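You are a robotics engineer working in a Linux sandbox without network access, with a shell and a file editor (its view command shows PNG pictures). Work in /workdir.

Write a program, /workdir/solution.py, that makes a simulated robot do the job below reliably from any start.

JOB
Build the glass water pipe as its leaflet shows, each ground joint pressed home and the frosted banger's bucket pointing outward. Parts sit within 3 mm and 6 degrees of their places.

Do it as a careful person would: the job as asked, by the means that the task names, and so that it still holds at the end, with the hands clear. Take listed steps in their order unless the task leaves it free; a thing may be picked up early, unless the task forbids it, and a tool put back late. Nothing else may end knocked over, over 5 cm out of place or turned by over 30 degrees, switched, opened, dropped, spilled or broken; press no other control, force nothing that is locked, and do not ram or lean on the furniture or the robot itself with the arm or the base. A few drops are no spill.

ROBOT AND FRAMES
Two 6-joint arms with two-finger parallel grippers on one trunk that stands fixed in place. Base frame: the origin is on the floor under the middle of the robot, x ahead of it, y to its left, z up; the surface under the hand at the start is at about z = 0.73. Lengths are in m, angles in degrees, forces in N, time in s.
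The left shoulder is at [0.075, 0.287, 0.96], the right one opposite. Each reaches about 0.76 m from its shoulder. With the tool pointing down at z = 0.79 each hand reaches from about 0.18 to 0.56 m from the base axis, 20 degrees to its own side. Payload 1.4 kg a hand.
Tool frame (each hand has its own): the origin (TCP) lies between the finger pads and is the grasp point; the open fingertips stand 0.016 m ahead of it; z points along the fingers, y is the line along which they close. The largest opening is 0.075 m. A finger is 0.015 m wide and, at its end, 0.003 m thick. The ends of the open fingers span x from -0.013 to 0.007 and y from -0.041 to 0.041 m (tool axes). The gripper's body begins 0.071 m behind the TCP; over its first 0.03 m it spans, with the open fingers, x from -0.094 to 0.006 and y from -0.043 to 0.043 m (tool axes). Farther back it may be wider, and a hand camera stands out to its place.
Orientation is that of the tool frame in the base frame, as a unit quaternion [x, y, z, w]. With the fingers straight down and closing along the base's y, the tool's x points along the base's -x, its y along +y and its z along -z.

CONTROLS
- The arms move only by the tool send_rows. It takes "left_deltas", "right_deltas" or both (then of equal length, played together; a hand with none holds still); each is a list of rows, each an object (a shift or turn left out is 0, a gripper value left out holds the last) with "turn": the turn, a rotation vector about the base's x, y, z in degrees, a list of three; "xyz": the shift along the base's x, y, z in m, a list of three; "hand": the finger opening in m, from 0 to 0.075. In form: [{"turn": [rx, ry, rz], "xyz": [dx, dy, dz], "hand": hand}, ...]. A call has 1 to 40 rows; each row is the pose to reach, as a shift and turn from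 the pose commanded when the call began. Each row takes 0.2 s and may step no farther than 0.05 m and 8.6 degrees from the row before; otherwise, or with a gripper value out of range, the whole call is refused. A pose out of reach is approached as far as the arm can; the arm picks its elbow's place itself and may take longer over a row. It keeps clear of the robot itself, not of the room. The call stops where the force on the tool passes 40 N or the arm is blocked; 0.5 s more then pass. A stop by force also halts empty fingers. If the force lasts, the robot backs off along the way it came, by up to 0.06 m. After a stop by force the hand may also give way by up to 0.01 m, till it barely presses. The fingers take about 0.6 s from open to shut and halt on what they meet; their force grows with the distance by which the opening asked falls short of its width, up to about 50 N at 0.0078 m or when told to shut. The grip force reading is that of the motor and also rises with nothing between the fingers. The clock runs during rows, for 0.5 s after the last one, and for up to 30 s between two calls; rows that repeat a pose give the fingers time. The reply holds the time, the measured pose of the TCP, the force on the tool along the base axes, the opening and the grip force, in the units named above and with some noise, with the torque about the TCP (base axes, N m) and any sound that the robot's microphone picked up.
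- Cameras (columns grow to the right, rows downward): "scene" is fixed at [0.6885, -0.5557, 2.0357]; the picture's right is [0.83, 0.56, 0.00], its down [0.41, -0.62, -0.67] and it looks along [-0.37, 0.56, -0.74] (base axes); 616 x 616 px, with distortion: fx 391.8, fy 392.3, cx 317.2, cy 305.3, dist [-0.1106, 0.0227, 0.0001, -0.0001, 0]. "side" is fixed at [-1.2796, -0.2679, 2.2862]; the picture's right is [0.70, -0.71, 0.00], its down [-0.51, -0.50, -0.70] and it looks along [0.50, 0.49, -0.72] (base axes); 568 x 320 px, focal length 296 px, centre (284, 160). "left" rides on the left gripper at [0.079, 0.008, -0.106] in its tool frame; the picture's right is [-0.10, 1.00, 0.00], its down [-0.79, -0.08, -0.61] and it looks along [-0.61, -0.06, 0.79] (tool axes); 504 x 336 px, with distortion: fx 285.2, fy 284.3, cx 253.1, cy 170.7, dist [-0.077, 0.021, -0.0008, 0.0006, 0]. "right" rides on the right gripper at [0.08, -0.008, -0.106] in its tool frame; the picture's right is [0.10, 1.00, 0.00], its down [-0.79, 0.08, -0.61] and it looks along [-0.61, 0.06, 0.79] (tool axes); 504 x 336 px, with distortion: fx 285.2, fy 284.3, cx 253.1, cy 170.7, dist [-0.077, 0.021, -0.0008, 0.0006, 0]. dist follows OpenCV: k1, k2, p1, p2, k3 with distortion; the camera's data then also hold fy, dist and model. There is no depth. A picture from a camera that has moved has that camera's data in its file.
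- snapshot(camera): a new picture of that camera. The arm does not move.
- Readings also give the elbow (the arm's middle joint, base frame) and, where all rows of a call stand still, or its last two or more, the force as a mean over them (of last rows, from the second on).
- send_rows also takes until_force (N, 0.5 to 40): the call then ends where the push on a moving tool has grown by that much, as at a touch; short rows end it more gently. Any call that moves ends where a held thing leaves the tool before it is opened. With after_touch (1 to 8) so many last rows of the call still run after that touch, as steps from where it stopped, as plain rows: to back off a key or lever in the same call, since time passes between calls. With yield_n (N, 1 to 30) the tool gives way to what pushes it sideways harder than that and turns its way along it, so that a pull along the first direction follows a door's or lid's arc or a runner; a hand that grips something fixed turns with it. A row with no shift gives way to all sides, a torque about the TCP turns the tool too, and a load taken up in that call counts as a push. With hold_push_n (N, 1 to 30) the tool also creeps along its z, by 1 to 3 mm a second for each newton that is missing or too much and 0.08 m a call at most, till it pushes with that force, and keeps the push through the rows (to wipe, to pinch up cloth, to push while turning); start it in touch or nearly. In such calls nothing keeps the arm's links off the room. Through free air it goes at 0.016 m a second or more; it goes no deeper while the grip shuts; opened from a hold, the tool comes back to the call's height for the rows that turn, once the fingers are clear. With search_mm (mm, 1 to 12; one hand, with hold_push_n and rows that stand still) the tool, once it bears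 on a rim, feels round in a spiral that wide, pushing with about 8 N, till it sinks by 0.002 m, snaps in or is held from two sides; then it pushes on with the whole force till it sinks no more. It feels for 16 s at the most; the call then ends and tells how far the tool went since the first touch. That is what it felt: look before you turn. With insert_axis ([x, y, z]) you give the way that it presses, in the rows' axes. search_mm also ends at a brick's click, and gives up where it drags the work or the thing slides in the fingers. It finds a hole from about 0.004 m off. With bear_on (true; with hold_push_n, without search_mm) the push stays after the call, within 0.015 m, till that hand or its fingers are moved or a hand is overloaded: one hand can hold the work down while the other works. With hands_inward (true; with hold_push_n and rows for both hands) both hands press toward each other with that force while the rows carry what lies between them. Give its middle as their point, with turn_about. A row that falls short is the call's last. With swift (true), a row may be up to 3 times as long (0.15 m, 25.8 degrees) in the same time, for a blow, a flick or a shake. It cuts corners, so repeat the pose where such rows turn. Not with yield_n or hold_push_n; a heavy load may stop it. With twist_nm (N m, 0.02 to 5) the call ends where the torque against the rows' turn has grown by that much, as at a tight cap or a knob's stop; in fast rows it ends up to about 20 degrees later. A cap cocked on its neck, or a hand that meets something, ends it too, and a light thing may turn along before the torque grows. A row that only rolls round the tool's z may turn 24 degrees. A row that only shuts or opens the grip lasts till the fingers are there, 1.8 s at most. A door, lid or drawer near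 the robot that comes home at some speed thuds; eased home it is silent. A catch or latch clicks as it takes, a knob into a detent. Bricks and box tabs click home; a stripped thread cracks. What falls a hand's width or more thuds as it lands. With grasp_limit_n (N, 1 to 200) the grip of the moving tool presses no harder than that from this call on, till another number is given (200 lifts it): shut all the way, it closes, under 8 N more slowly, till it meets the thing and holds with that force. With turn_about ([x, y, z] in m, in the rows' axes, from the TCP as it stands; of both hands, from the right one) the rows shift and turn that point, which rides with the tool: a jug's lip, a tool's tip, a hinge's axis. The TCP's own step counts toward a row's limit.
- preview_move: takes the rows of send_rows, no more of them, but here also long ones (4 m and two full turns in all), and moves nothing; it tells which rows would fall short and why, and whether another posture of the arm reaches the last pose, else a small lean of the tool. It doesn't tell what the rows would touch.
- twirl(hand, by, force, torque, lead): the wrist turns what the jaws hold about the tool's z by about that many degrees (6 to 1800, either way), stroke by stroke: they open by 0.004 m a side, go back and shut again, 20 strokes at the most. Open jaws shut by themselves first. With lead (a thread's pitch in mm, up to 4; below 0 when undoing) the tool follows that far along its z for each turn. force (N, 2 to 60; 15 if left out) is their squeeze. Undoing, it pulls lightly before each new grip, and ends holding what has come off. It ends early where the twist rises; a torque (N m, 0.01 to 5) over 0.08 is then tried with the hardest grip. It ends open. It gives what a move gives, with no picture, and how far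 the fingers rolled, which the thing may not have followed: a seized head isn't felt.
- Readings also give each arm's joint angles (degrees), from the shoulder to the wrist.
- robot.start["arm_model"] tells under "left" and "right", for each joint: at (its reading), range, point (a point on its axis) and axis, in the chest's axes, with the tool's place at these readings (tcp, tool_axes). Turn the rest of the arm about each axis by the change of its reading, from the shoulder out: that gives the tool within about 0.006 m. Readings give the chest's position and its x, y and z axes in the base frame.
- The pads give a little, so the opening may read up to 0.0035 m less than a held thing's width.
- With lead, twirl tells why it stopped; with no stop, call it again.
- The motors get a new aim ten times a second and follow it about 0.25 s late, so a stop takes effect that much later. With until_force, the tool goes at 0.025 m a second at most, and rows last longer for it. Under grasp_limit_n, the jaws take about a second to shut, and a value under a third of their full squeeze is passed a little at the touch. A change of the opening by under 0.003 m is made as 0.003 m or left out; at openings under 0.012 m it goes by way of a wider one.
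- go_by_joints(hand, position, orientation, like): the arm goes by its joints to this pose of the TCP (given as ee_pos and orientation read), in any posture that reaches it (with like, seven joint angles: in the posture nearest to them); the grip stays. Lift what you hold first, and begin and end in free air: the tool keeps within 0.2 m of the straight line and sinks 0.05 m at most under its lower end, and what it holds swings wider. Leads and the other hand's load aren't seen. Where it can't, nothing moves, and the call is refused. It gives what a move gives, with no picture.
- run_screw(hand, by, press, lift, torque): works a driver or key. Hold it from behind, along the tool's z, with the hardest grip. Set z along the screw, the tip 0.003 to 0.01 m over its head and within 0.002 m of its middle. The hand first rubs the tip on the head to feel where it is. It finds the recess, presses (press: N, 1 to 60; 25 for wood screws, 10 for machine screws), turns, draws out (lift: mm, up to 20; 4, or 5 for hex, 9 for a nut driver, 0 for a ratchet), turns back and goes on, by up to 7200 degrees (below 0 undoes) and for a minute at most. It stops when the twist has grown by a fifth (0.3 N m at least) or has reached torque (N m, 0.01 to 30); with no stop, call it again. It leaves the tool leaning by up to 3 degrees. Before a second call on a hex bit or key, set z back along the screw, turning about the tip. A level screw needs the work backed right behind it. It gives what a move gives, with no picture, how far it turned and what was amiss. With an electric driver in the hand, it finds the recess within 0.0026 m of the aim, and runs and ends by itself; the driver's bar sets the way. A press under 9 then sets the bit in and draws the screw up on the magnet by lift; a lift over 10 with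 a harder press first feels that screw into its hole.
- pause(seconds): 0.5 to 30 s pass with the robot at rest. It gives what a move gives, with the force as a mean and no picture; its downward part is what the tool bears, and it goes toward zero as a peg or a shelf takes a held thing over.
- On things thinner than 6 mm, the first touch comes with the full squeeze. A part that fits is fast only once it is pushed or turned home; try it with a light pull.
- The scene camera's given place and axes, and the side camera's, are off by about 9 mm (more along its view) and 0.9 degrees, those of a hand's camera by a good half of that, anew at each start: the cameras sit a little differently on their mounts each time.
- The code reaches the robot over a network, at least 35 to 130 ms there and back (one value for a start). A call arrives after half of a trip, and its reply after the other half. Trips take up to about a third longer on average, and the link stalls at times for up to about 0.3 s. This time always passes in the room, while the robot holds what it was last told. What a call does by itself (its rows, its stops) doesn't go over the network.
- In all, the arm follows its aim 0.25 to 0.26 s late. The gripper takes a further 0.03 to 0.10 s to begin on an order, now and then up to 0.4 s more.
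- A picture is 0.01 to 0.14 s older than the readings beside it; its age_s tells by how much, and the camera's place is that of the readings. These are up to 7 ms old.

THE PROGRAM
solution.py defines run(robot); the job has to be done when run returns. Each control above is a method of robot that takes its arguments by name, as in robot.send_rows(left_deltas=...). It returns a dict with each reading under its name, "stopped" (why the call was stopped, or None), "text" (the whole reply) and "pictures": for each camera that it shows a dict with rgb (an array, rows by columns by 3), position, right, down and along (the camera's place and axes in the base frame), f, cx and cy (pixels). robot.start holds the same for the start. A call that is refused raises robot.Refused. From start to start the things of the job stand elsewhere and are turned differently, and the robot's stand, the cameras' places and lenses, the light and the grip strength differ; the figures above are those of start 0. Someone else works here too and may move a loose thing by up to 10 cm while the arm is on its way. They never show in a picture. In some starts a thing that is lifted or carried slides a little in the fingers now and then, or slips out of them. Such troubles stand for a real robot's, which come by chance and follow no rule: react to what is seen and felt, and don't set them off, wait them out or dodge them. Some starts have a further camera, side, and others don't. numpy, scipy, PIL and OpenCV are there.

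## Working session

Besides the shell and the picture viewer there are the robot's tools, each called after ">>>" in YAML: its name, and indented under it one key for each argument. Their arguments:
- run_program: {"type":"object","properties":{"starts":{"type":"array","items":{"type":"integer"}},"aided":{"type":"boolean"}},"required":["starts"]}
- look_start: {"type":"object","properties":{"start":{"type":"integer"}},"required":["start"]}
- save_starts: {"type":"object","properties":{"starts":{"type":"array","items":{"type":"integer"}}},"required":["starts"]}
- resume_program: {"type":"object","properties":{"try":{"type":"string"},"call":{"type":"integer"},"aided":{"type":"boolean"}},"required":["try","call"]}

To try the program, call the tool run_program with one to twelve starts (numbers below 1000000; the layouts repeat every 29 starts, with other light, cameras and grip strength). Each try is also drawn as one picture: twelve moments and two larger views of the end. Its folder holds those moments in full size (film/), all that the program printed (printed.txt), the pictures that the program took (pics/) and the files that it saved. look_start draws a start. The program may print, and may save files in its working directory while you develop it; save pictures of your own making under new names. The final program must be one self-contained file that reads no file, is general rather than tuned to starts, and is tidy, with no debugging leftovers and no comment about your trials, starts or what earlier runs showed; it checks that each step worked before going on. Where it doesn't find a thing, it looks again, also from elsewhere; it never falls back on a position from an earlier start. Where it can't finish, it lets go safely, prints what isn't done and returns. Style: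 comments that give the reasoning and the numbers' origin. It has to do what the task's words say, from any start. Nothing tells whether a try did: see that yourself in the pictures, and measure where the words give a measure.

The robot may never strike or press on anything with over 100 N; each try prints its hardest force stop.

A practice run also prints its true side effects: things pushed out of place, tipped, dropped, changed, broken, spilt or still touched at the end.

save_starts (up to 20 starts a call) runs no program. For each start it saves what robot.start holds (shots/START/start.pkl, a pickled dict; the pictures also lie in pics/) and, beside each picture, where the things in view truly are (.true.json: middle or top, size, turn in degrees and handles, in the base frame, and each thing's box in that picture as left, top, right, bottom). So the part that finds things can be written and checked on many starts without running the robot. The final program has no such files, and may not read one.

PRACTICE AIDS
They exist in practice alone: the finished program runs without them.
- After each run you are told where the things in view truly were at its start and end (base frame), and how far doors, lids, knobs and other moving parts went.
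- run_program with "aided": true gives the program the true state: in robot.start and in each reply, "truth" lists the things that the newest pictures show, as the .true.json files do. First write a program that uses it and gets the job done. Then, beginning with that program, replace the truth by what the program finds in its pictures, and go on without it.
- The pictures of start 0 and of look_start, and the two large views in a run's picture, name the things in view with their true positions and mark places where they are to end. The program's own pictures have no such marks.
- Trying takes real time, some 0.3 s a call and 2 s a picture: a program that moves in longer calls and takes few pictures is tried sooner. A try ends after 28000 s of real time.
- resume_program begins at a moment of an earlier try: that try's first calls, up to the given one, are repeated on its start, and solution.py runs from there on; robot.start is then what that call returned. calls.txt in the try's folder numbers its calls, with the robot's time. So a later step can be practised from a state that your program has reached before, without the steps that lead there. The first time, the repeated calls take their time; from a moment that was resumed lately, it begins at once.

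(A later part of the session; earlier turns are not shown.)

```bash
cd /workdir; OMP_NUM_THREADS=1 OPENBLAS_NUM_THREADS=1 timeout 570 python3 sysid.py give,base,gain give,base,dir give,base,lag give,base,tsign give,base,tsign2 give,base,links give,base,sin,cos give,base,sin2,cos2 base; cat > /tmp/u.py <<'E'
import sys;sys.path.insert(0,'/workdir')
from sysid import *
X=[]
for n,D in SETS:
    x,r,c=fit(D,['zero','give','base']);X.append(np.r_[x[:3]*1e3,x[3:18]/DEG,x[18:21]*1e3,x[21:]/DEG]);print(n,D[0]['side'],np.round(X[-1],1),'%.1f'%np.median(r[:,1]))
X=np.array(X);print(X.mean(0));print(X.std(0))
E
OMP_NUM_THREADS=1 python3 /tmp/u.py
```

```text
give,base,gain                   cost 6801 mm med 1.01 90% 2.02 chi med 2.7 joint res [0.15 0.18 0.29 0.28 0.14 0.17]
give,base,dir                    cost 6708 mm med 0.95 90% 2.01 chi med 2.5 joint res [0.14 0.2  0.31 0.29 0.14 0.16]
give,base,lag                    cost 6652 mm med 1.00 90% 2.11 chi med 2.5 joint res [0.15 0.21 0.32 0.3  0.14 0.16]
give,base,tsign                  cost 6581 mm med 1.05 90% 2.20 chi med 2.8 joint res [0.16 0.2  0.32 0.3  0.13 0.16]
give,base,tsign2                 cost 6532 mm med 1.04 90% 2.20 chi med 2.8 joint res [0.16 0.2  0.32 0.3  0.13 0.16]
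give,base,links                  cost 6512 mm med 1.02 90% 2.03 chi med 2.6 joint res [0.15 0.18 0.28 0.26 0.14 0.16]
give,base,sin,cos                cost 6814 mm med 0.98 90% 1.98 chi med 2.5 joint res [0.15 0.18 0.28 0.27 0.14 0.16]
give,base,sin2,cos2              cost 6969 mm med 0.99 90% 1.95 chi med 2.5 joint res [0.14 0.18 0.28 0.27 0.13 0.16]
base                             cost 7593 mm med 1.31 90% 2.51 chi med 4.1 joint res [0.17 0.21 0.33 0.31 0.18 0.19]
1015 1 [ 8.3 -0.9  6.  -0.4 -0.1 -0.  -0.1  0.3 -0.   1.8 -0.2 -3.7  0.   0.   0.   0.4  0.7  0.   6.9 -1.1 -3.6 -0.1 -1.   0. ] 2.2
1015 -1 [ 2.1  2.1  3.9 -0.7 -0.1 -0.2  0.3  0.3  0.4  0.2  2.  -0.5  0.   0.   0.   0.3  0.7  0.   3.4  4.   0.6  0.1 -1.   0.1] 3.1
1017 1 [-0.5 -0.5  3.6 -0.3  0.2  0.3 -0.3  0.3 -0.4  1.3 -0.9 -1.4  0.   0.   0.1  0.4  1.2 -0.   5.1  0.4 -2.7 -0.1 -0.7  0.1] 2.7
1017 -1 [ 0.9  3.4 10.2  0.1 -0.1 -0.2 -0.3  0.6 -0.3  1.8 -1.3 -1.4  0.   0.   0.1  0.3  0.8  0.   8.4 -0.6 -2.3 -0.2 -1.  -0.1] 3.8
1020 1 [ 0.5  0.5  7.8 -0.4  0.4  0.3 -0.3 -0.6  0.1 -0.4 -1.2 -0.7  0.   0.1  0.   0.4  0.7 -0.  -0.   0.5 -2.1 -0.  -0.1  0.1] 2.5
1020 -1 [ 3.1 -2.6 -0.8  0.1  0.2  0.  -0.7  0.2 -0.3  2.9 -2.2 -1.4  0.   0.   0.1  0.4  0.9  0.1 10.3  0.4 -3.  -0.3 -0.4 -0.2] 4.3
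1021 1 [-4.2  2.1 -3.2  0.   0.3  0.3 -0.2  0.5 -0.3  0.6 -1.   0.5  0.   0.1  0.   0.3  0.8  0.   1.5  1.6 -2.2  0.  -1.   0.1] 2.4
1021 -1 [-2.1 -1.4 -1.7  0.2 -0.1  0.   0.4  0.1  0.6 -0.8  1.1  0.9  0.   0.1  0.   0.3  0.9 -0.  -1.  -0.1 -0.4  0.1 -1.1  0.1] 1.8
1023 1 [-4.6 -2.1 -9.3  0.1 -0.1 -0.1 -0.9  0.4  0.1  0.1 -2.6  3.1  0.   0.   0.   0.4  0.8 -0.   1.1  3.2 -2.3  0.  -1.2  0.2] 2.2
1023 -1 [-4.5  6.6  0.4 -0.3  0.1  0.1  0.5  0.9 -0.6  3.8  2.  -1.9  0.   0.   0.1  0.3  1.4  0.  14.   0.8 -3.9 -0.3 -0.9  0.1] 5.0
1026 1 [-0.   5.7  3.8  0.5  0.1  0.3 -0.   0.6 -0.1  1.3 -0.5 -3.6  0.   0.   0.   0.5  1.   0.1  6.2 -0.7 -2.4  0.1 -1.2  0. ] 3.1
1026 -1 [-1.5  3.4  0.3  0.7 -0.2 -0.2 -0.1  0.1 -0.2 -0.1 -0.4 -1.2  0.   0.   0.   0.2  0.7  0.  -1.4 -0.6 -0.7  0.  -0.7 -0. ] 1.9
1029 1 [ 2.9 -1.6  4.  -0.6  0.5  0.3  0.5  0.6  0.  -2.2  2.4  0.   0.   0.   0.   0.3  1.1  0.  -7.5 -2.2  0.5 -0.2 -1.2 -0.1] 3.4
1029 -1 [-0.8  0.8  7.  -0.4 -0.1  0.3 -0.4  0.7 -0.3  1.1 -1.5  4.7  0.   0.   0.1  0.4  0.8  0.1  5.2 -4.5 -0.6 -0.1 -1.1 -0.1] 2.9
1038 1 [-4.1 -0.7 -3.  -0.1  0.2  0.1  0.   1.  -0.4  0.9  0.5  1.8  0.   0.   0.   0.5  0.8  0.   2.4  1.4 -1.5 -0.1 -1.1 -0. ] 2.2
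1038 -1 [-1.4  4.5 -6.7 -0.1  0.   0.1  0.2 -1.1  0.5 -3.   0.3  0.3  0.   0.1  0.   0.3  0.7  0.  -9.9 -0.9  0.5  0.1 -0.3  0. ] 4.1
[-0.36  1.22  1.39 -0.1   0.07  0.08 -0.09  0.31 -0.07  0.59 -0.22 -0.29  0.    0.04  0.05  0.36  0.88  0.02  2.8   0.1  -1.64 -0.07 -0.88  0.02]
[3.31 2.77 5.19 0.36 0.19 0.19 0.4  0.51 0.33 1.67 1.46 2.13 0.   0.02 0.04 0.08 0.21 0.03 5.94 1.94 1.4  0.14 0.33 0.1 ]
```

```bash
cd /workdir; cat > /tmp/u.py <<'E'
import sys;sys.path.insert(0,'/workdir')
from sysid import *
from scipy.optimize import minimize
X=[(n,D[0]['side'],fit(D,['zero','give','base'])[0]) for n,D in SETS];pickle.dump(X,open('/tmp/X.pkl','wb'))
def err(side,x,q):
    T=forward(side,q);tq=gravity_torques(*T);S=frame(SHOULDER[side]);G=S@nudge(x[18:])@inverse(S)@forward(side,q+x[6:12]+x[12:18]*tq)[0]
    s,r=between(T[0],G);return np.r_[s*1e3,r/DEG]*(1,side,1,side,1,side)
E=[]
for n,side,x in X:
    st=load('017_start'+n)['start'];nm='left' if side==1 else 'right';q=np.array(st[nm+'_joint angles'])[[0,1,3,4,5,6]]*DEG;E.append(err(side,x,q));print(n,side,np.round(q/DEG),E[-1])
print(np.mean(E,0),np.std(E,0))
f=lambda q:np.std([err(s,x,q)[:3] for _,s,x in X],0)
r=minimize(lambda q:(f(q)**2).sum(),np.array([0,10,90,80,90,0])*DEG);print(r.x/DEG,f(r.x),forward(1,r.x)[0],np.mean([err(s,x,r.x) for _,s,x in X],0))
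E
OMP_NUM_THREADS=1 python3 /tmp/u.py; cat /tmp/train2.txt
```

```text
1015 1 [29. 13. 86. 81. 90. 29.] [-0.34  5.4  -0.88  0.9   1.26 -3.56]
1015 -1 [32. 17. 90. 72. 90. 32.] [ 2.48  1.48 -0.74  2.44 -0.91 -0.95]
1017 1 [-28.   6. 104.  70.  91. -28.] [ 0.49 -2.41 -1.63 -1.75  0.46 -1.05]
1017 -1 [-41.  23.  82.  74.  91. -41.] [ 2.44 -5.52 -2.04 -2.7   0.21 -1.01]
1020 1 [-37.   5. 105.  70.  90. -37.] [ 0.98 -0.4  -2.39 -0.78 -1.19 -0.32]
1020 -1 [33. 20. 87. 73. 90. 33.] [-0.27  5.95 -0.87  0.26  3.49 -0.41]
1021 1 [32. 17. 85. 78. 90. 32.] [-0.7   0.91 -0.9  -0.08  0.61  0.85]
1021 -1 [19. 18. 90. 73. 90. 19.] [-0.21 -0.03 -0.11  1.11 -1.2   0.47]
1023 1 [28. 11. 86. 83. 90. 28.] [-0.98 -0.66 -0.35 -1.79  0.98  4.22]
1023 -1 [36. 24. 81. 75. 90. 36.] [ 2.09 12.44 -4.08  4.82  1.83 -2.48]
1026 1 [31. 16. 92. 72. 90. 31.] [ 0.64  4.47 -1.84  0.96  1.11 -3.56]
1026 -1 [29. 12. 88. 80. 90. 29.] [-1.8   0.6   0.23 -0.2  -0.19 -1.18]
1029 1 [44. 16. 81. 82. 90. 43.] [ 0.67 -5.68 -2.12  0.83 -3.62 -0.57]
1029 -1 [19. 18. 89. 73. 90. 19.] [ 0.67  0.85  0.87 -0.66  1.44  5.2 ]
1038 1 [34. 20. 86. 74. 90. 33.] [ 1.03  2.39 -1.13  1.3   0.11  1.76]
1038 -1 [16. 13. 96. 72. 90. 16.] [-0.45 -2.44  0.16 -0.65 -3.13  0.05]
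[ 0.42  1.08 -1.11  0.25  0.08 -0.16] [1.18 4.37 1.18 1.74 1.74 2.31]
[ -5.71  38.3   83.31  57.6   85.95 -16.3 ] [0.73 0.65 0.71] [[-0.98  0.18  0.02  0.44]
 [ 0.18  0.98 -0.07  0.34]
 [-0.03 -0.06 -1.    0.85]
 [ 0.    0.    0.    1.  ]] [-0.17  0.27 -0.22 -0.32  0.53 -0.17]
params 72615 pictures 1861 215
0.02 601 loss 0.5495 956 882 924 709 684 756 777 864 862 755 484 810 817 432 386
0.12 2873 loss 0.5062 959 886 954 749 723 799 734 874 798 757 468 807 822 420 547
```

```bash
cd /workdir; cat > /tmp/u.py <<'E'
import sys;sys.path.insert(0,'/workdir')
from sysid import *
X=pickle.load(open('/tmp/X.pkl','rb'))
# linearise each set about its fit, then compare priors by their evidence
L=[]
for (n,D),(_,side,x) in zip(SETS,X):
    H=np.zeros((24,24));g=np.zeros(24);play=np.array([.1,.05,.05,.1,.15,.15])
    for d in D:
        Fm=np.c_[np.eye(6),np.diag(d['tq'])];q=d['q']+Fm@x[6:18];cam=cam_of(side,q,x[:6]);Jq=jac(side,q,cam);S=frame(SHOULDER[side]);cam=S@nudge(x[18:])@inverse(S)@cam
        J=np.c_[np.eye(6),Jq@Fm,np.linalg.inv(adjoint(cam))@adjoint(S)];E=inverse(cam)@d['cam'];r=np.r_[E[:3,3],rotvec_of(E[:3,:3])]
        C=np.linalg.inv(d['I']+np.diag([1e2]*3+[1e1]*3))+Jq@np.diag((play*DEG)**2)@Jq.T+np.diag([.5*MM]*3+[.08*DEG]*3)**2;W=np.linalg.inv(C)*.4;k=1/(1+r@W@r/10)
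        H+=k*J.T@W@J;g+=k*J.T@W@(r+J@x)
    L.append((side,H,g))
def prior(side,p):
    sig=np.r_[np.array([p['m'],p['m'],p['mz']])*MM,[p['mr']*DEG]*3,[p['z1']*DEG]*3,[p['z4']*DEG]*3,np.array([0,p['g2s'],p['g2s'],p['g4s'],p['g5s'],0])*DEG+1e-7,[20*MM]*3,[p['br']*DEG]*3];mean=np.r_[np.zeros(12),np.array([0,p['g2'],p['g3'],p['g4'],p['g5'],0])*DEG,np.zeros(6)];C=np.diag(sig**2)
    for dx,dy,dz in((1,1,1),(1,-1,-1),(-1,1,-1),(-1,-1,1)):
        q=joints_for(side,frame((p['x']+dx*p['dx'],side*(p['y']+dy*p['dy']),p['z']+dz*p['dz']),tool_axes(0.,0.)));T,P,A=forward(side,q);Jq=np.cross(A,T[:3,3]-P).T
        Hm=np.c_[np.zeros((3,6)),Jq,Jq*gravity_torques(T,P,A),np.eye(3),-skew(T[:3,3]-SHOULDER[side])];K=C@Hm.T@np.linalg.inv(Hm@C@Hm.T+np.eye(3)*(p['s']*MM)**2);mean=mean-K@Hm@mean;C=C-K@Hm@C
    return mean,C
def ev(p):
    c=0;Pr={s:prior(s,p) for s in(1,-1)}
    for side,H,g in L:
        m,C=Pr[side];r=g-H@m;M=np.eye(24)+C@H;c+=m@H@m-2*g@m-r@np.linalg.solve(M,C@r)+np.linalg.slogdet(M)[1]
    return c
p=dict(m=3.3,mz=5,mr=.3,z1=.6,z4=2,g2=.04,g3=.05,g4=.36,g5=.88,g2s=.03,g4s=.1,g5s=.25,br=.7,x=.44,y=.34,z=.85,dx=.08,dy=.1,dz=.04,s=1.5);best=c0=ev(p)
for it in range(12):
    for k in p:
        for f in(1.25,.8,1.04,.96):
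            t=dict(p);t[k]*=f if k not in('x','y','z') else f**.2;c=ev(t)
            if c<best-.02: best,p=c,t
print(best-c0,{k:round(v,3) for k,v in p.items()})
for k,v in(('s',30),('dx',.0001)):
    t=dict(p);t[k]=v
    if k=='dx': t['dy']=t['dz']=v
    print(k,ev(t)-best)
E
OMP_NUM_THREADS=1 python3 /tmp/u.py
```

```text
-132.25506866083015 {'m': 3.168, 'mz': 5.408, 'mr': 0.324, 'z1': 0.408, 'z4': 1.954, 'g2': 0.044, 'g3': 0.046, 'g4': 0.359, 'g5': 0.88, 'g2s': 0.005, 'g4s': 0.045, 'g5s': 0.021, 'br': 9.915, 'x': 0.443, 'y': 0.332, 'z': 0.835, 'dx': 0.049, 'dy': 0.005, 'dz': 0.149, 's': 0.847}
s 439.7151959709008
dx 238.8606562243658
```

```bash
cd /workdir; python3 - <<'E'
s=open('/tmp/u.py').read()
s=s[:s.index("def prior")]+'''
def prior(side,p):
    sig=np.r_[np.array([p['m'],p['m'],p['mz']])*MM,[p['mr']*DEG]*3,[p['z1']*DEG]*3,[p['z4']*DEG]*3,np.array([0,.003,.003,.02,.02,0])*DEG+1e-7,[p['bt']*MM]*3,[p['br']*DEG]*3];mean=np.r_[np.zeros(12),np.array([0,p['g2'],p['g3'],p['g4'],p['g5'],0])*DEG,np.zeros(6)];C=np.diag(sig**2);HJ=[];HB=[]
    for dx,dy,dz in np.transpose(combinations(*[(-1,1)]*3)):
        q=joints_for(side,frame((p['x']+dx*p['dx'],side*(p['y']+dy*p['dy']),p['z']+dz*p['dz']),tool_axes(0.,0.)));T,P,A=forward(side,q);Jq=np.cross(A,T[:3,3]-P).T
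        HJ.append(np.c_[Jq,Jq*gravity_torques(T,P,A)]);HB.append(np.c_[np.eye(3),-skew(T[:3,3]-SHOULDER[side])])
    M=np.eye(24);M[18:,6:18]=-np.linalg.pinv(np.concatenate(HB))@np.concatenate(HJ)
    return M@mean,M@C@M.T
'''+s[s.index("def ev"):s.index("p=dict")]+'''
p=dict(m=3.3,mz=5,mr=.3,z1=.45,z4=2,g2=.044,g3=.046,g4=.36,g5=.88,bt=.7,br=.1,x=.44,y=.33,z=.84,dx=.08,dy=.08,dz=.05);best=c0=ev(p)
for it in range(14):
    for k in p:
        for f in(1.25,.8,1.04,.96):
            t=dict(p);t[k]*=f if k not in('x','y','z') else f**.2;c=ev(t)
            if c<best-.02: best,p=c,t
print(c0,best,{k:round(v,3) for k,v in p.items()})
'''
open('/tmp/v.py','w').write(s)
E
OMP_NUM_THREADS=1 python3 /tmp/v.py; sed -i 's/^print(best-c0/print(best/' /tmp/u.py; OMP_NUM_THREADS=1 python3 /tmp/u.py | head -1
```

```text
-180238.8783471963 -180339.15598562494 {'m': 3.168, 'mz': 5.408, 'mr': 0.324, 'z1': 0.331, 'z4': 1.843, 'g2': 0.044, 'g3': 0.05, 'g4': 0.359, 'g5': 0.879, 'bt': 0.727, 'br': 0.088, 'x': 0.414, 'y': 0.315, 'z': 0.977, 'dx': 0.077, 'dy': 0.117, 'dz': 0.089}
-180293.4184376342 {'m': 3.168, 'mz': 5.408, 'mr': 0.324, 'z1': 0.408, 'z4': 1.954, 'g2': 0.044, 'g3': 0.046, 'g4': 0.359, 'g5': 0.88, 'g2s': 0.005, 'g4s': 0.045, 'g5s': 0.021, 'br': 9.915, 'x': 0.443, 'y': 0.332, 'z': 0.835, 'dx': 0.049, 'dy': 0.005, 'dz': 0.149, 's': 0.847}
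```

```bash
cd /workdir; cat > /tmp/v.py <<'E'
import sys;sys.path.insert(0,'/workdir')
from sysid import *
for nm in('dir','lag','tsign2'):
    X=np.array([fit(D,['zero','give',nm,'base'])[0][18:24]/DEG for n,D in SETS]);print(nm,X.mean(0),X.std(0))
print(np.percentile(abs(np.array([d['lag'] for n,D in SETS for d in D]))/DEG,(50,90),0))
def tq(q):
    q1,q2,q3,q4,q5,q6=np.moveaxis(q,-1,0);l=q2+q3+q4
    t4=np.sin(l)*(1.125+.59*np.sin(q5));t3=t4+5.07*np.sin(q2+q3-ELBOW_STRAIGHT);t2=t3+8.29*np.sin(q2)
    return np.stack([0*q1,t2,t3,t4,-.59*np.cos(q5)*np.cos(l),0*q1],-1)
print(np.max([abs(tq(d['q'])-d['tq']) for n,D in SETS for d in D],0))
E
OMP_NUM_THREADS=1 python3 /tmp/v.py
```

```text
dir [-0.1  -0.02 -0.   -0.02 -0.04 -0.03] [0.03 0.01 0.01 0.02 0.02 0.02]
lag [-0.32 -0.05 -0.03 -0.03 -0.14 -0.11] [0.15 0.03 0.02 0.02 0.05 0.06]
tsign2 [ 0.    0.03 -0.    0.14  0.47  0.03] [0.   0.06 0.04 0.06 0.2  0.04]
[[0.14 0.39 0.37 0.33 0.22 0.22]
 [0.44 0.88 1.1  1.11 0.47 0.58]]
[0.   0.03 0.03 0.03 0.03 0.01]
```

```bash
cd /workdir; cp -r src old/src17; python3 - <<'E'
import re
def sub(f,a,b,n=1):
    s=open(f).read();assert s.count(a)>=1,(f,a);assert n==0 or s.count(a)==n,(f,a,s.count(a));open(f,'w').write(s.replace(a,b))
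f='src/20_kin.py';s=open(f).read()
s=s[:s.index('def gravity_torques')]+'''def sag(q):
    """By how much each joint gives under the arm's weight: the torque in N m, from rough masses, times GIVE."""
    _, q2, q3, q4, q5, _ = np.moveaxis(q, -1, 0)
    fourth = np.sin(q2 + q3 + q4) * (1.125 + 0.59 * np.sin(q5))
    third = fourth + 5.07 * np.sin(q2 + q3 - ELBOW_STRAIGHT)
    return GIVE * np.stack([0 * q2, third + 8.29 * np.sin(q2), third, fourth, -0.59 * np.cos(q5) * np.cos(q2 + q3 + q4), 0 * q2], -1)


def calibration(side):
    """The readings are right, on average, for a tool that points down in the middle of its workspace. An error in a
    joint thus comes with a small motion of the whole arm about its shoulder that makes up for it there.
    Gives that motion for each joint's error, and for the sag."""
    places = np.transpose(combinations((0.34, 0.49), (0.2 * side, 0.43 * side), (0.89, 1.07)))
    q = joints_for(side, frame(places, tool_axes(0.0, 0.0)))
    _, points, axes = forward(side, q)
    by_joint = np.cross(axes, places[:, None] - points).swapaxes(1, 2)
    undo = -np.linalg.pinv(np.concatenate([np.c_[np.eye(3), skew(SHOULDER[side] - place)] for place in places]))
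    return undo @ by_joint.reshape(-1, 6), undo @ (by_joint @ sag(q)[..., None]).ravel()


'''
s=s.replace('''SHOULDER = {side''','''GIVE = np.array([0, 0.044, 0.05, 0.36, 0.88, 0]) * DEG  # per N m, beyond what a joint's reading shows
SHOULDER = {side''');open(f,'w').write(s)
f='src/50_world.py';s=open(f).read()
a=s.index('class Arm:');b=s.index('    def hand(self):')
s=s[:a]+'''class Arm:
    """An arm's readings and the errors in them: the camera's seat (6), the joints' zeros (6),
    the place of the whole arm (6) and the play that each joint happens to sit in (6)."""
    known, lost = True, False
    PLAY = np.array([0.15, 0.08, 0.1, 0.15, 0.2, 0.2]) * DEG
    SPREAD = np.r_[np.array([3.5, 3.5, 5.5]) * MM, [0.35 * DEG] * 3, [0.45 * DEG] * 3, [2 * DEG] * 3, [1 * MM] * 3,
                   [0.12 * DEG] * 3, PLAY]

    def __init__(self, name, side, first):
        self.name, self.side, self.states = name, side, slice(first, first + 24)
        self.errors, self.shoulder = np.zeros(24), frame(SHOULDER[side])
        self.for_zeros, self.for_sag = calibration(side)
        self.q = self.q_seen = self.read = self.reported_mount = self.opening = None

    def set_read(self, pose):
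        self.read, self.q = pose, joints_for(self.side, pose)
        self.restore(self.errors, 0)

    def save(self):
        return self.errors

    def restore(self, saved, step):
        self.errors = saved + step
        camera, zeros, place, play = self.errors.reshape(4, 6)
        self.mount, self.slack = nudge(np.array(MOUNT[self.side])) @ nudge(camera), zeros + play
        self.stand = self.shoulder @ nudge(self.for_zeros @ zeros + self.for_sag + place) @ inverse(self.shoulder)
        self.pose, self.points, self.axes = self.placed(self.q)

    def placed(self, q):
        """Like forward: where the arm truly is when it reads q."""
        tool, points, axes = forward(self.side, q + self.slack + sag(q))
        return self.stand @ tool, carry(self.stand, points), axes @ self.stand[:3, :3].T

    def reading_at(self, pose):
        """The joint angles that the arm reads when its tool truly is at pose."""
        q = joints_for(self.side, inverse(self.stand) @ pose) - self.slack
        return q - sag(q)

'''+s[b:]
s=s.replace('''        links = [(solids, frame(a, swing(UP, unit(b - a)))) for solids, a, b in zip(LINKS, self.points[1:], self.points[2:])]
''','''        ways = np.r_[np.diff(self.points[1:5], axis=0), self.side * self.axes[4:5]]
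        links = [(solids, frame(start, swing(UP, unit(way)))) for solids, start, way in zip(LINKS, self.points[1:], ways)]
''')
s=s.replace('''LINKS = [[rod(OTHER, (0, 0, -25), (0, 0, reach / MM + 25), 38)] for reach in (UPPER_ARM, FOREARM, WRIST_LINK)]
''','''WRIST_MOTOR = 0.075  # it stands out along the fifth joint's axis
LINKS = [[rod(OTHER, (0, 0, -25), (0, 0, reach / MM + 25), 38)] for reach in (UPPER_ARM, FOREARM, WRIST_LINK, WRIST_MOTOR)]
''')
s=s.replace('''        out[:, self.states][:, 6:] = np.c_[joints, joints * self.torques, joints]
''','''        whole = adjoint(self.shoulder)
        out[:, self.states][:, 6:] = np.c_[joints + whole @ self.for_zeros, whole, joints]
''')
open(f,'w').write(s)
f='src/55_plan.py'
sub(f,'''        joints = forward(arm.side, joints_for(arm.side, poses))[1]
        forearm = np.stack([joints[:, 3] + share * (joints[:, 2] - joints[:, 3]) for share in (0, 0.25, 0.5)], 1)
''','''        _, joints, axes = arm.placed(arm.reading_at(poses))
        forearm = np.stack([joints[:, 3] + share * (joints[:, 2] - joints[:, 3]) for share in (0, 0.25, 0.5)]
                           + [joints[:, 4] + share * WRIST_MOTOR * arm.side * axes[:, 4] for share in (0.55, 0.92)], 1)
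''')
sub(f,"radii[:len(HAND_RADII) + 3] = np.r_[HAND_RADII, [0.05] * 3]","radii[:len(HAND_RADII) + 5] = np.r_[HAND_RADII, [0.05] * 5]")
sub(f,'''        q = joints_for(arm.side, poses)
        margin = np.minimum.reduce([arm.margin(q)] + [
            arm.margin(joints_for(arm.side, pose)) for pose in (shifted(poses, lift * UP), backed_off(poses))])
''','''        q = arm.reading_at(np.array([poses, shifted(poses, lift * UP), backed_off(poses)]))
        q, margin = q[0], joint_margin(q).min(0)
''')
sub(f,"q = joints_for(arm.side, tools)\n        keep = arm.margin(q)","q = arm.reading_at(tools)\n        keep = joint_margin(q)")
sub(f,"q = joints_for(arm.side, np.concatenate([ends","q = arm.reading_at(np.concatenate([ends")
sub(f,"poses = forward(arm.side, q)[0]","poses = arm.placed(q)[0]")
sub(f,"arm.margin(q[1])","joint_margin(q[1])");sub(f,"arm.margin(q[2:])","joint_margin(q[2:])")
sub(f,"forward(arm.side, along)[0], opening)","arm.placed(along)[0], opening)")
f='src/60_motion.py';s=open(f).read()
a=s.index('        rows, start = [], joints_for');b=s.index('            rows += rows[-1:]')
s=s[:a]+'''        rows, lag = [], self.aim[arm] - arm.q
        way = np.cumsum([0] + [length(along[-1] - along[0]) for along, _ in legs])
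        for (along, room), begin, end in zip(legs, way, way[1:]):
            # After a long way the joints end up with another lag, which is best taken as none.
            share = np.linspace(begin, end, len(along))[:, None] / max(way[-1], 0.5)
            rows += self.paced(arm, along + (1 - share) * lag, np.clip(np.minimum(room[1:], room[:-1]), 0.012, 0.04))
'''+s[b:]
s=s.replace("1 / STIFFNESS + Arm.GIVE","1 / STIFFNESS + GIVE");open(f,'w').write(s)
E
grep -n "arm.margin\|torques\|joints_for\|forward(" src/[5-7]*.py; cat t_survey.py t_plan.py t_cover.py; ls shots | wc -l; cat /tmp/train2.txt
```

```text
src/50_world.py:117:        self.read, self.q = pose, joints_for(self.side, pose)
src/50_world.py:132:        tool, points, axes = forward(self.side, q + self.slack + sag(q))
src/50_world.py:137:        q = joints_for(self.side, inverse(self.stand) @ pose) - self.slack
src/60_motion.py:46:            batch, start = np.array(aims[first:first + 40]), forward(arm.side, self.aim[arm])[0]
src/60_motion.py:47:            steps = [between(start, pose) for pose in forward(arm.side, batch)[0]]
src/60_motion.py:63:        poses = forward(arm.side, along)[0]
from devload import *
def survey(run,show=False):
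    R=load(run);E=shots(R);w=World();allt=[t for e in E[:8] for t in e['r']['truth']];eyes=Eyes(w,None);old=[];t0=time.time();ims=[];msg=''
    for k in (1,0,2) if run<'016' else range(3):
        vs=[]
        for e in E[2*k:2*k+2]:
            for s,a in w.arms.items(): d=e['before']['arms'][s];a.opening=d['opening'];a.set_read(d['read'])
            v=view_of(w,e);w.age(v.arm);vs.append(v)
        eyes.update(vs);eyes.revise(old);eyes.find_fixtures(vs,old)
        parts=[w.bodies[n] for n in SEATS]
        if k==2:
            eyes.fill_racks([p for p in parts if p.lost],vs+old)
            for b in parts+[w.bodies['leaflet']]:
                if b.lost: eyes.find(b,vs+old,.6)
        old+=frozen(vs)
    if show: mont([overlay(w,v,S=1,seg=g) for v in old for g in(0,1)],4)
    A=np.array([b.pose[:2,3] for b in(w.base,*w.racks.values())]);B=np.array([truth_of(b,allt)['centre'][:2] for b in(w.base,*w.racks.values())])
    yaw=heading(B[1]-B[2])-heading(A[1]-A[2]);G=upright((*B.mean(0),0),yaw)@upright((*-A.mean(0),0))
    for b in w.bodies.values():
        if b.lost: msg+=' LOST '+b.name;continue
        t=truth_of(b,allt)
        if t is None: continue
        m=truth_misfit(b,t,G@b.pose)*1e3
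        if b.parent is None and b.name in SEATS or abs(m).max()>4: msg+=' | %s%s %s ag%.2f'%(b.name,'' if b.parent is None else '(slot)',np.round(m).astype(int),w.agreement(old,b))
    print(run,'%.1fs'%(time.time()-t0),'off',np.round((B-A).mean(0)*1e3),'%.1f'%(yaw/DEG),msg,flush=True)
for r in sys.argv[1:]: survey(os.path.basename(r),len(sys.argv)==2)
from devload import *
rng=np.random.default_rng(int(sys.argv[1]));w=World();P=Planner(w)
st=load('data/015_start29.pkl')[-1]['state']
def f(T): return 'yaw %d pitch %d'%(heading(-T[:3,0]+T[:3,2])/DEG,angle_between(T[:3,2],-UP)/DEG*np.sign(-T[2,0]))
for n in sys.argv[2:]:
  for trial in range(3):
    restore(w,st);p=w.bodies[n]
    for m in SEATS:
        b=w.bodies[m];w.put(b,w.racks[SLOTS[m][0]],w.racks[SLOTS[m][0]].pose@slot_pose(m),0*LYING)
    for m in SEATS:
        if m==n: break
        w.put(w.bodies[m],w.bodies[SEATS[m][0]],w.seat(w.bodies[m]),0*LYING)
    rack=w.racks[SLOTS[n][0]]
    while True:
        T=upright(rack.pose[:3,3]+np.r_[rng.uniform(-.18,.18,2),0],rng.uniform(-3.14,3.14))@rest_poses(p)[0]
        if .28<T[0,3]<.6 and min(clearance_from(b.solids,b.pose,carry(T,p.skin)).min() for b in w.known_bodies() if b is not p)>.01: break
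    w.put(p,None,T,0*LYING);out='%s at %s head %d:'%(n,np.round(p.centre[:2],2),heading(T[:3,2])/DEG)
    for k in range(3):
        t=time.time();m=P.next_move(p)
        if m is None: out+=' NONE';break
        out+=' [%.1fs %s %.1f %s -> %s %s]'%(time.time()-t,m.arm.name,m.merit,f(p.pose@m.grip),f(m.goal@m.grip),'seat' if m.to_seat else 'tilt %d'%(angle_between(m.goal[:3,2],UP)/DEG))
        if m.to_seat: break
        w.put(p,None,m.goal,0*LYING)
    print(out,flush=True)
from devload import *
R=load('016_start17');w=World();e=shots(R)[0];restore(w,e['before']);v=view_of(w,e,Bare);a=w.arms[1];a.errors*=0;a.restore(a.errors,0)
gx,gy=combinations(np.arange(.22,.70,.02),np.arange(0,.62,.02));G=np.c_[gx,gy,0*gx+.745]
x,y,z,yaw,p=combinations(np.arange(.2,.41,.03),np.arange(.12,.5,.04),(.94,.98,1.02,1.06),np.arange(-45,46,15),np.arange(-20,25,5))
T=frame(np.c_[x,y,z],tool_axes(yaw*DEG,p*DEG));ok=joint_margin(joints_for(1,T))>9*DEG;T=T[ok];D=np.c_[x,y,z,yaw,p][ok]
S=[]
for t in T:
    c=t@a.mount;u=v.project(c,G);d=length(G-c[:3,3]);vis=v.inside(u,15)&((G-c[:3,3])@c[:3,2]>.05)&(u[:,1]<215)
    S.append(vis*np.clip(.42/d,0,1)**2)
S=np.array(S);print(S.shape)
def val(ks): s=np.sort(np.r_[S[ks],np.zeros((1,S.shape[1]))],0);return (s[-1]+.5*s[-2]).mean(),(s[-1]>0).mean()
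ks=[0,1,2]
for it in range(3):
    for j in range(3):
        ks[j]=int(np.argmax([val(ks[:j]+[k]+ks[j+1:])[0] for k in range(len(T))]))
    print(np.round(D[ks],2).tolist(),val(ks))
s=(S[ks]>0).sum(0).reshape(24,-1);print('\n'.join(''.join(map(str,r[::-1])) for r in s[::-1]))
29
params 72615 pictures 1861 215
0.02 601 loss 0.5495 956 882 924 709 684 756 777 864 862 755 484 810 817 432 386
0.12 2873 loss 0.5062 959 886 954 749 723 799 734 874 798 757 468 807 822 420 547
0.22 5681 loss 0.4874 968 876 952 757 770 809 858 906 849 804 577 842 853 522 616
```

```bash
cd /workdir; python3 - <<'E'
s=open('devrec.py').read().replace("return dict(arms=","return dict(version=2,arms=");open('devrec.py','w').write(s)
s=open('devload.py').read().replace("a.errors=d['errors'].copy();","a.errors=d['errors']*('version' in st);");open('devload.py','w').write(s)
E
cat > /tmp/v.py <<'E'
import json,glob,numpy as np
np.set_printoptions(suppress=True,precision=3,linewidth=200)
names={}
for d in sorted(glob.glob('shots/*')):
    T={}
    for f in glob.glob(d+'/pics/*.true.json'):
        j=json.load(open(f));L=j if isinstance(j,list) else j.get('things',j)
        for t in L: T[t['name']]=t
    if 'pipe base' not in T: continue
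    b=np.array(T['pipe base']['centre'])*(1,1,0)
    for n,t in T.items():
        if 'centre' in t: names.setdefault(n,[]).append(np.r_[np.array(t['centre'])-b,t['size'],t.get('yaw',0),t.get('tilt',0)])
for n,v in names.items():
    v=np.array(v)
    if abs(v[:,:2]).min(0).max()<.75: print('%-22s'%n[:22],len(v),v.min(0)[:3],v.max(0)[:3],v.max(0)[3:6])
E
python3 /tmp/v.py
```

```text
honeycomb diffuser     19 [-0.09  -0.368  0.757] [-0.043 -0.308  0.757] [0.026 0.026 0.047]
banger liner           19 [-0.082 -0.233  0.752] [-0.049 -0.172  0.752] [0.03  0.03  0.037]
bubble cap             19 [-0.082 -0.301  0.771] [-0.049 -0.24   0.771] [0.027 0.027 0.04 ]
bowl lid               19 [-0.132  0.235  0.764] [-0.041  0.31   0.764] [0.032 0.032 0.027]
long downstem          19 [-0.145  0.148  0.74 ] [0.097 0.347 0.774] [0.024 0.024 0.081]
reclaim catcher        19 [-0.138 -0.223  0.745] [ 0.121 -0.062  0.771] [0.03  0.03  0.067]
blue chamber           18 [ 0.031 -0.369  0.778] [ 0.079 -0.305  0.778] [0.049 0.047 0.081]
small ash catcher      19 [-0.117  0.244  0.748] [0.058 0.438 0.777] [0.038 0.038 0.079]
frosted banger         19 [-0.02  -0.248  0.764] [ 0.01  -0.189  0.765] [0.069 0.03  0.055]
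short downstem         18 [-0.174  0.132  0.74 ] [0.099 0.42  0.766] [0.024 0.024 0.065]
green chamber          19 [-0.028  0.311  0.778] [0.078 0.385 0.778] [0.049 0.047 0.081]
round bowl             19 [-0.18   0.244  0.742] [0.027 0.423 0.762] [0.032 0.032 0.049]
straight mouthpiece    19 [ 0.042 -0.302  0.787] [ 0.074 -0.237  0.787] [0.041 0.039 0.099]
pipe base              19 [0.    0.    0.772] [0.    0.    0.772] [0.22  0.096 0.085]
first bamboo rack      8 [-0.072  0.244  0.744] [0.021 0.306 0.744] [0.2   0.18  0.029]
second bamboo rack     13 [-0.02  -0.291  0.744] [ 0.013 -0.241  0.744] [0.2   0.18  0.029]
```

```bash
cd /workdir; cat > /tmp/v.py <<'E'
import sys;sys.path.insert(0,'/workdir')
from devload import *
np.set_printoptions(suppress=True,precision=3,linewidth=200)
names={}
for run in sorted(glob.glob('runs/017*')+glob.glob('runs/015*')):
    R=load(os.path.basename(run));T={}
    for e in shots(R):
        for t in e['r']['truth']: T.setdefault(t['name'],t)
    b=np.array(T['pipe base']['centre'])*(1,1,0)
    for n,t in T.items():
        if n not in SEATS and 'diff' not in n: names.setdefault(n,[]).append(np.r_[np.array(t['centre'])-b,t['size'],t.get('yaw',0),t['foot_top_z']])
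for n,v in names.items():
    v=np.array(v)
    if abs(v[:,:2]).min(0).max()<.8: print('%-22s'%n[:22],len(v),v.min(0)[[0,1,2,6]],v.max(0))
E
python3 /tmp/v.py
```

```text
Traceback (most recent call last):
  File "/tmp/v.py", line 11, in <module>
    if n not in SEATS and 'diff' not in n: names.setdefault(n,[]).append(np.r_[np.array(t['centre'])-b,t['size'],t.get('yaw',0),t['foot_top_z']])
                                                                                                       ~^^^^^^^^
KeyError: 'size'
```

```bash
cd /workdir && tail -5 /tmp/train2.txt && ls -la net src && wc -l src/*.py && ps aux | grep python | head
```

```text
params 72615 pictures 1861 215
0.02 601 loss 0.5495 956 882 924 709 684 756 777 864 862 755 484 810 817 432 386
0.12 2873 loss 0.5062 959 886 954 749 723 799 734 874 798 757 468 807 822 420 547
0.22 5681 loss 0.4874 968 876 952 757 770 809 858 906 849 804 577 842 853 522 616
net:
total 2032
drwxr-xr-x  2 agent agent   4096 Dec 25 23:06 .
drwxr-xr-x 12 agent agent   4096 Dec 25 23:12 ..
-rw-r--r--  1 agent agent 292001 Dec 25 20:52 t.pkl
-rw-r--r--  1 agent agent 292001 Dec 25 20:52 t.pkl.part
-rw-r--r--  1 agent agent    923 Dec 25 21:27 v0.log
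-rw-r--r--  1 agent agent 292001 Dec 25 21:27 v0.pkl
-rw-r--r--  1 agent agent 292001 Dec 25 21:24 v0.pkl.part
-rw-r--r--  1 agent agent    917 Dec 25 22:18 v1.log
-rw-r--r--  1 agent agent 292001 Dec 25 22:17 v1.pkl
-rw-r--r--  1 agent agent 292001 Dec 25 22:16 v1.pkl.part
-rw-r--r--  1 agent agent 292001 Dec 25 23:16 v2.pkl.part

src:
total 204
drwxr-xr-x  2 agent agent  4096 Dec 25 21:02 .
drwxr-xr-x 12 agent agent  4096 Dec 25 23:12 ..
-rw-r--r--  1 agent agent   311 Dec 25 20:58 00_head.py
-rw-r--r--  1 agent agent  3087 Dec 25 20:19 10_math.py
-rw-r--r--  1 agent agent  4741 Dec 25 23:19 20_kin.py
-rw-r--r--  1 agent agent  7159 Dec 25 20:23 30_solids.py
-rw-r--r--  1 agent agent  4708 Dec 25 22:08 40_kit.py
-rw-r--r--  1 agent agent 17917 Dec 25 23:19 50_world.py
-rw-r--r--  1 agent agent  5895 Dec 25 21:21 52_view.py
-rw-r--r--  1 agent agent 18983 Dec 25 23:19 55_plan.py
-rw-r--r--  1 agent agent  6139 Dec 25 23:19 60_motion.py
-rw-r--r--  1 agent agent 10606 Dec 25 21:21 65_eyes.py
-rw-r--r--  1 agent agent 18223 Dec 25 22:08 70_task.py
-rw-r--r--  1 agent agent 74590 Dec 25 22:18 90_network.py
    13 src/00_head.py
   107 src/10_math.py
    84 src/20_kin.py
   136 src/30_solids.py
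    62 src/40_kit.py
   330 src/50_world.py
   114 src/52_view.py
   305 src/55_plan.py
   114 src/60_motion.py
   195 src/65_eyes.py
   377 src/70_task.py
   628 src/90_network.py
  2465 total
agent     6454  0.0  0.0   4320  2640 ?        S    23:20   0:00 grep python
```

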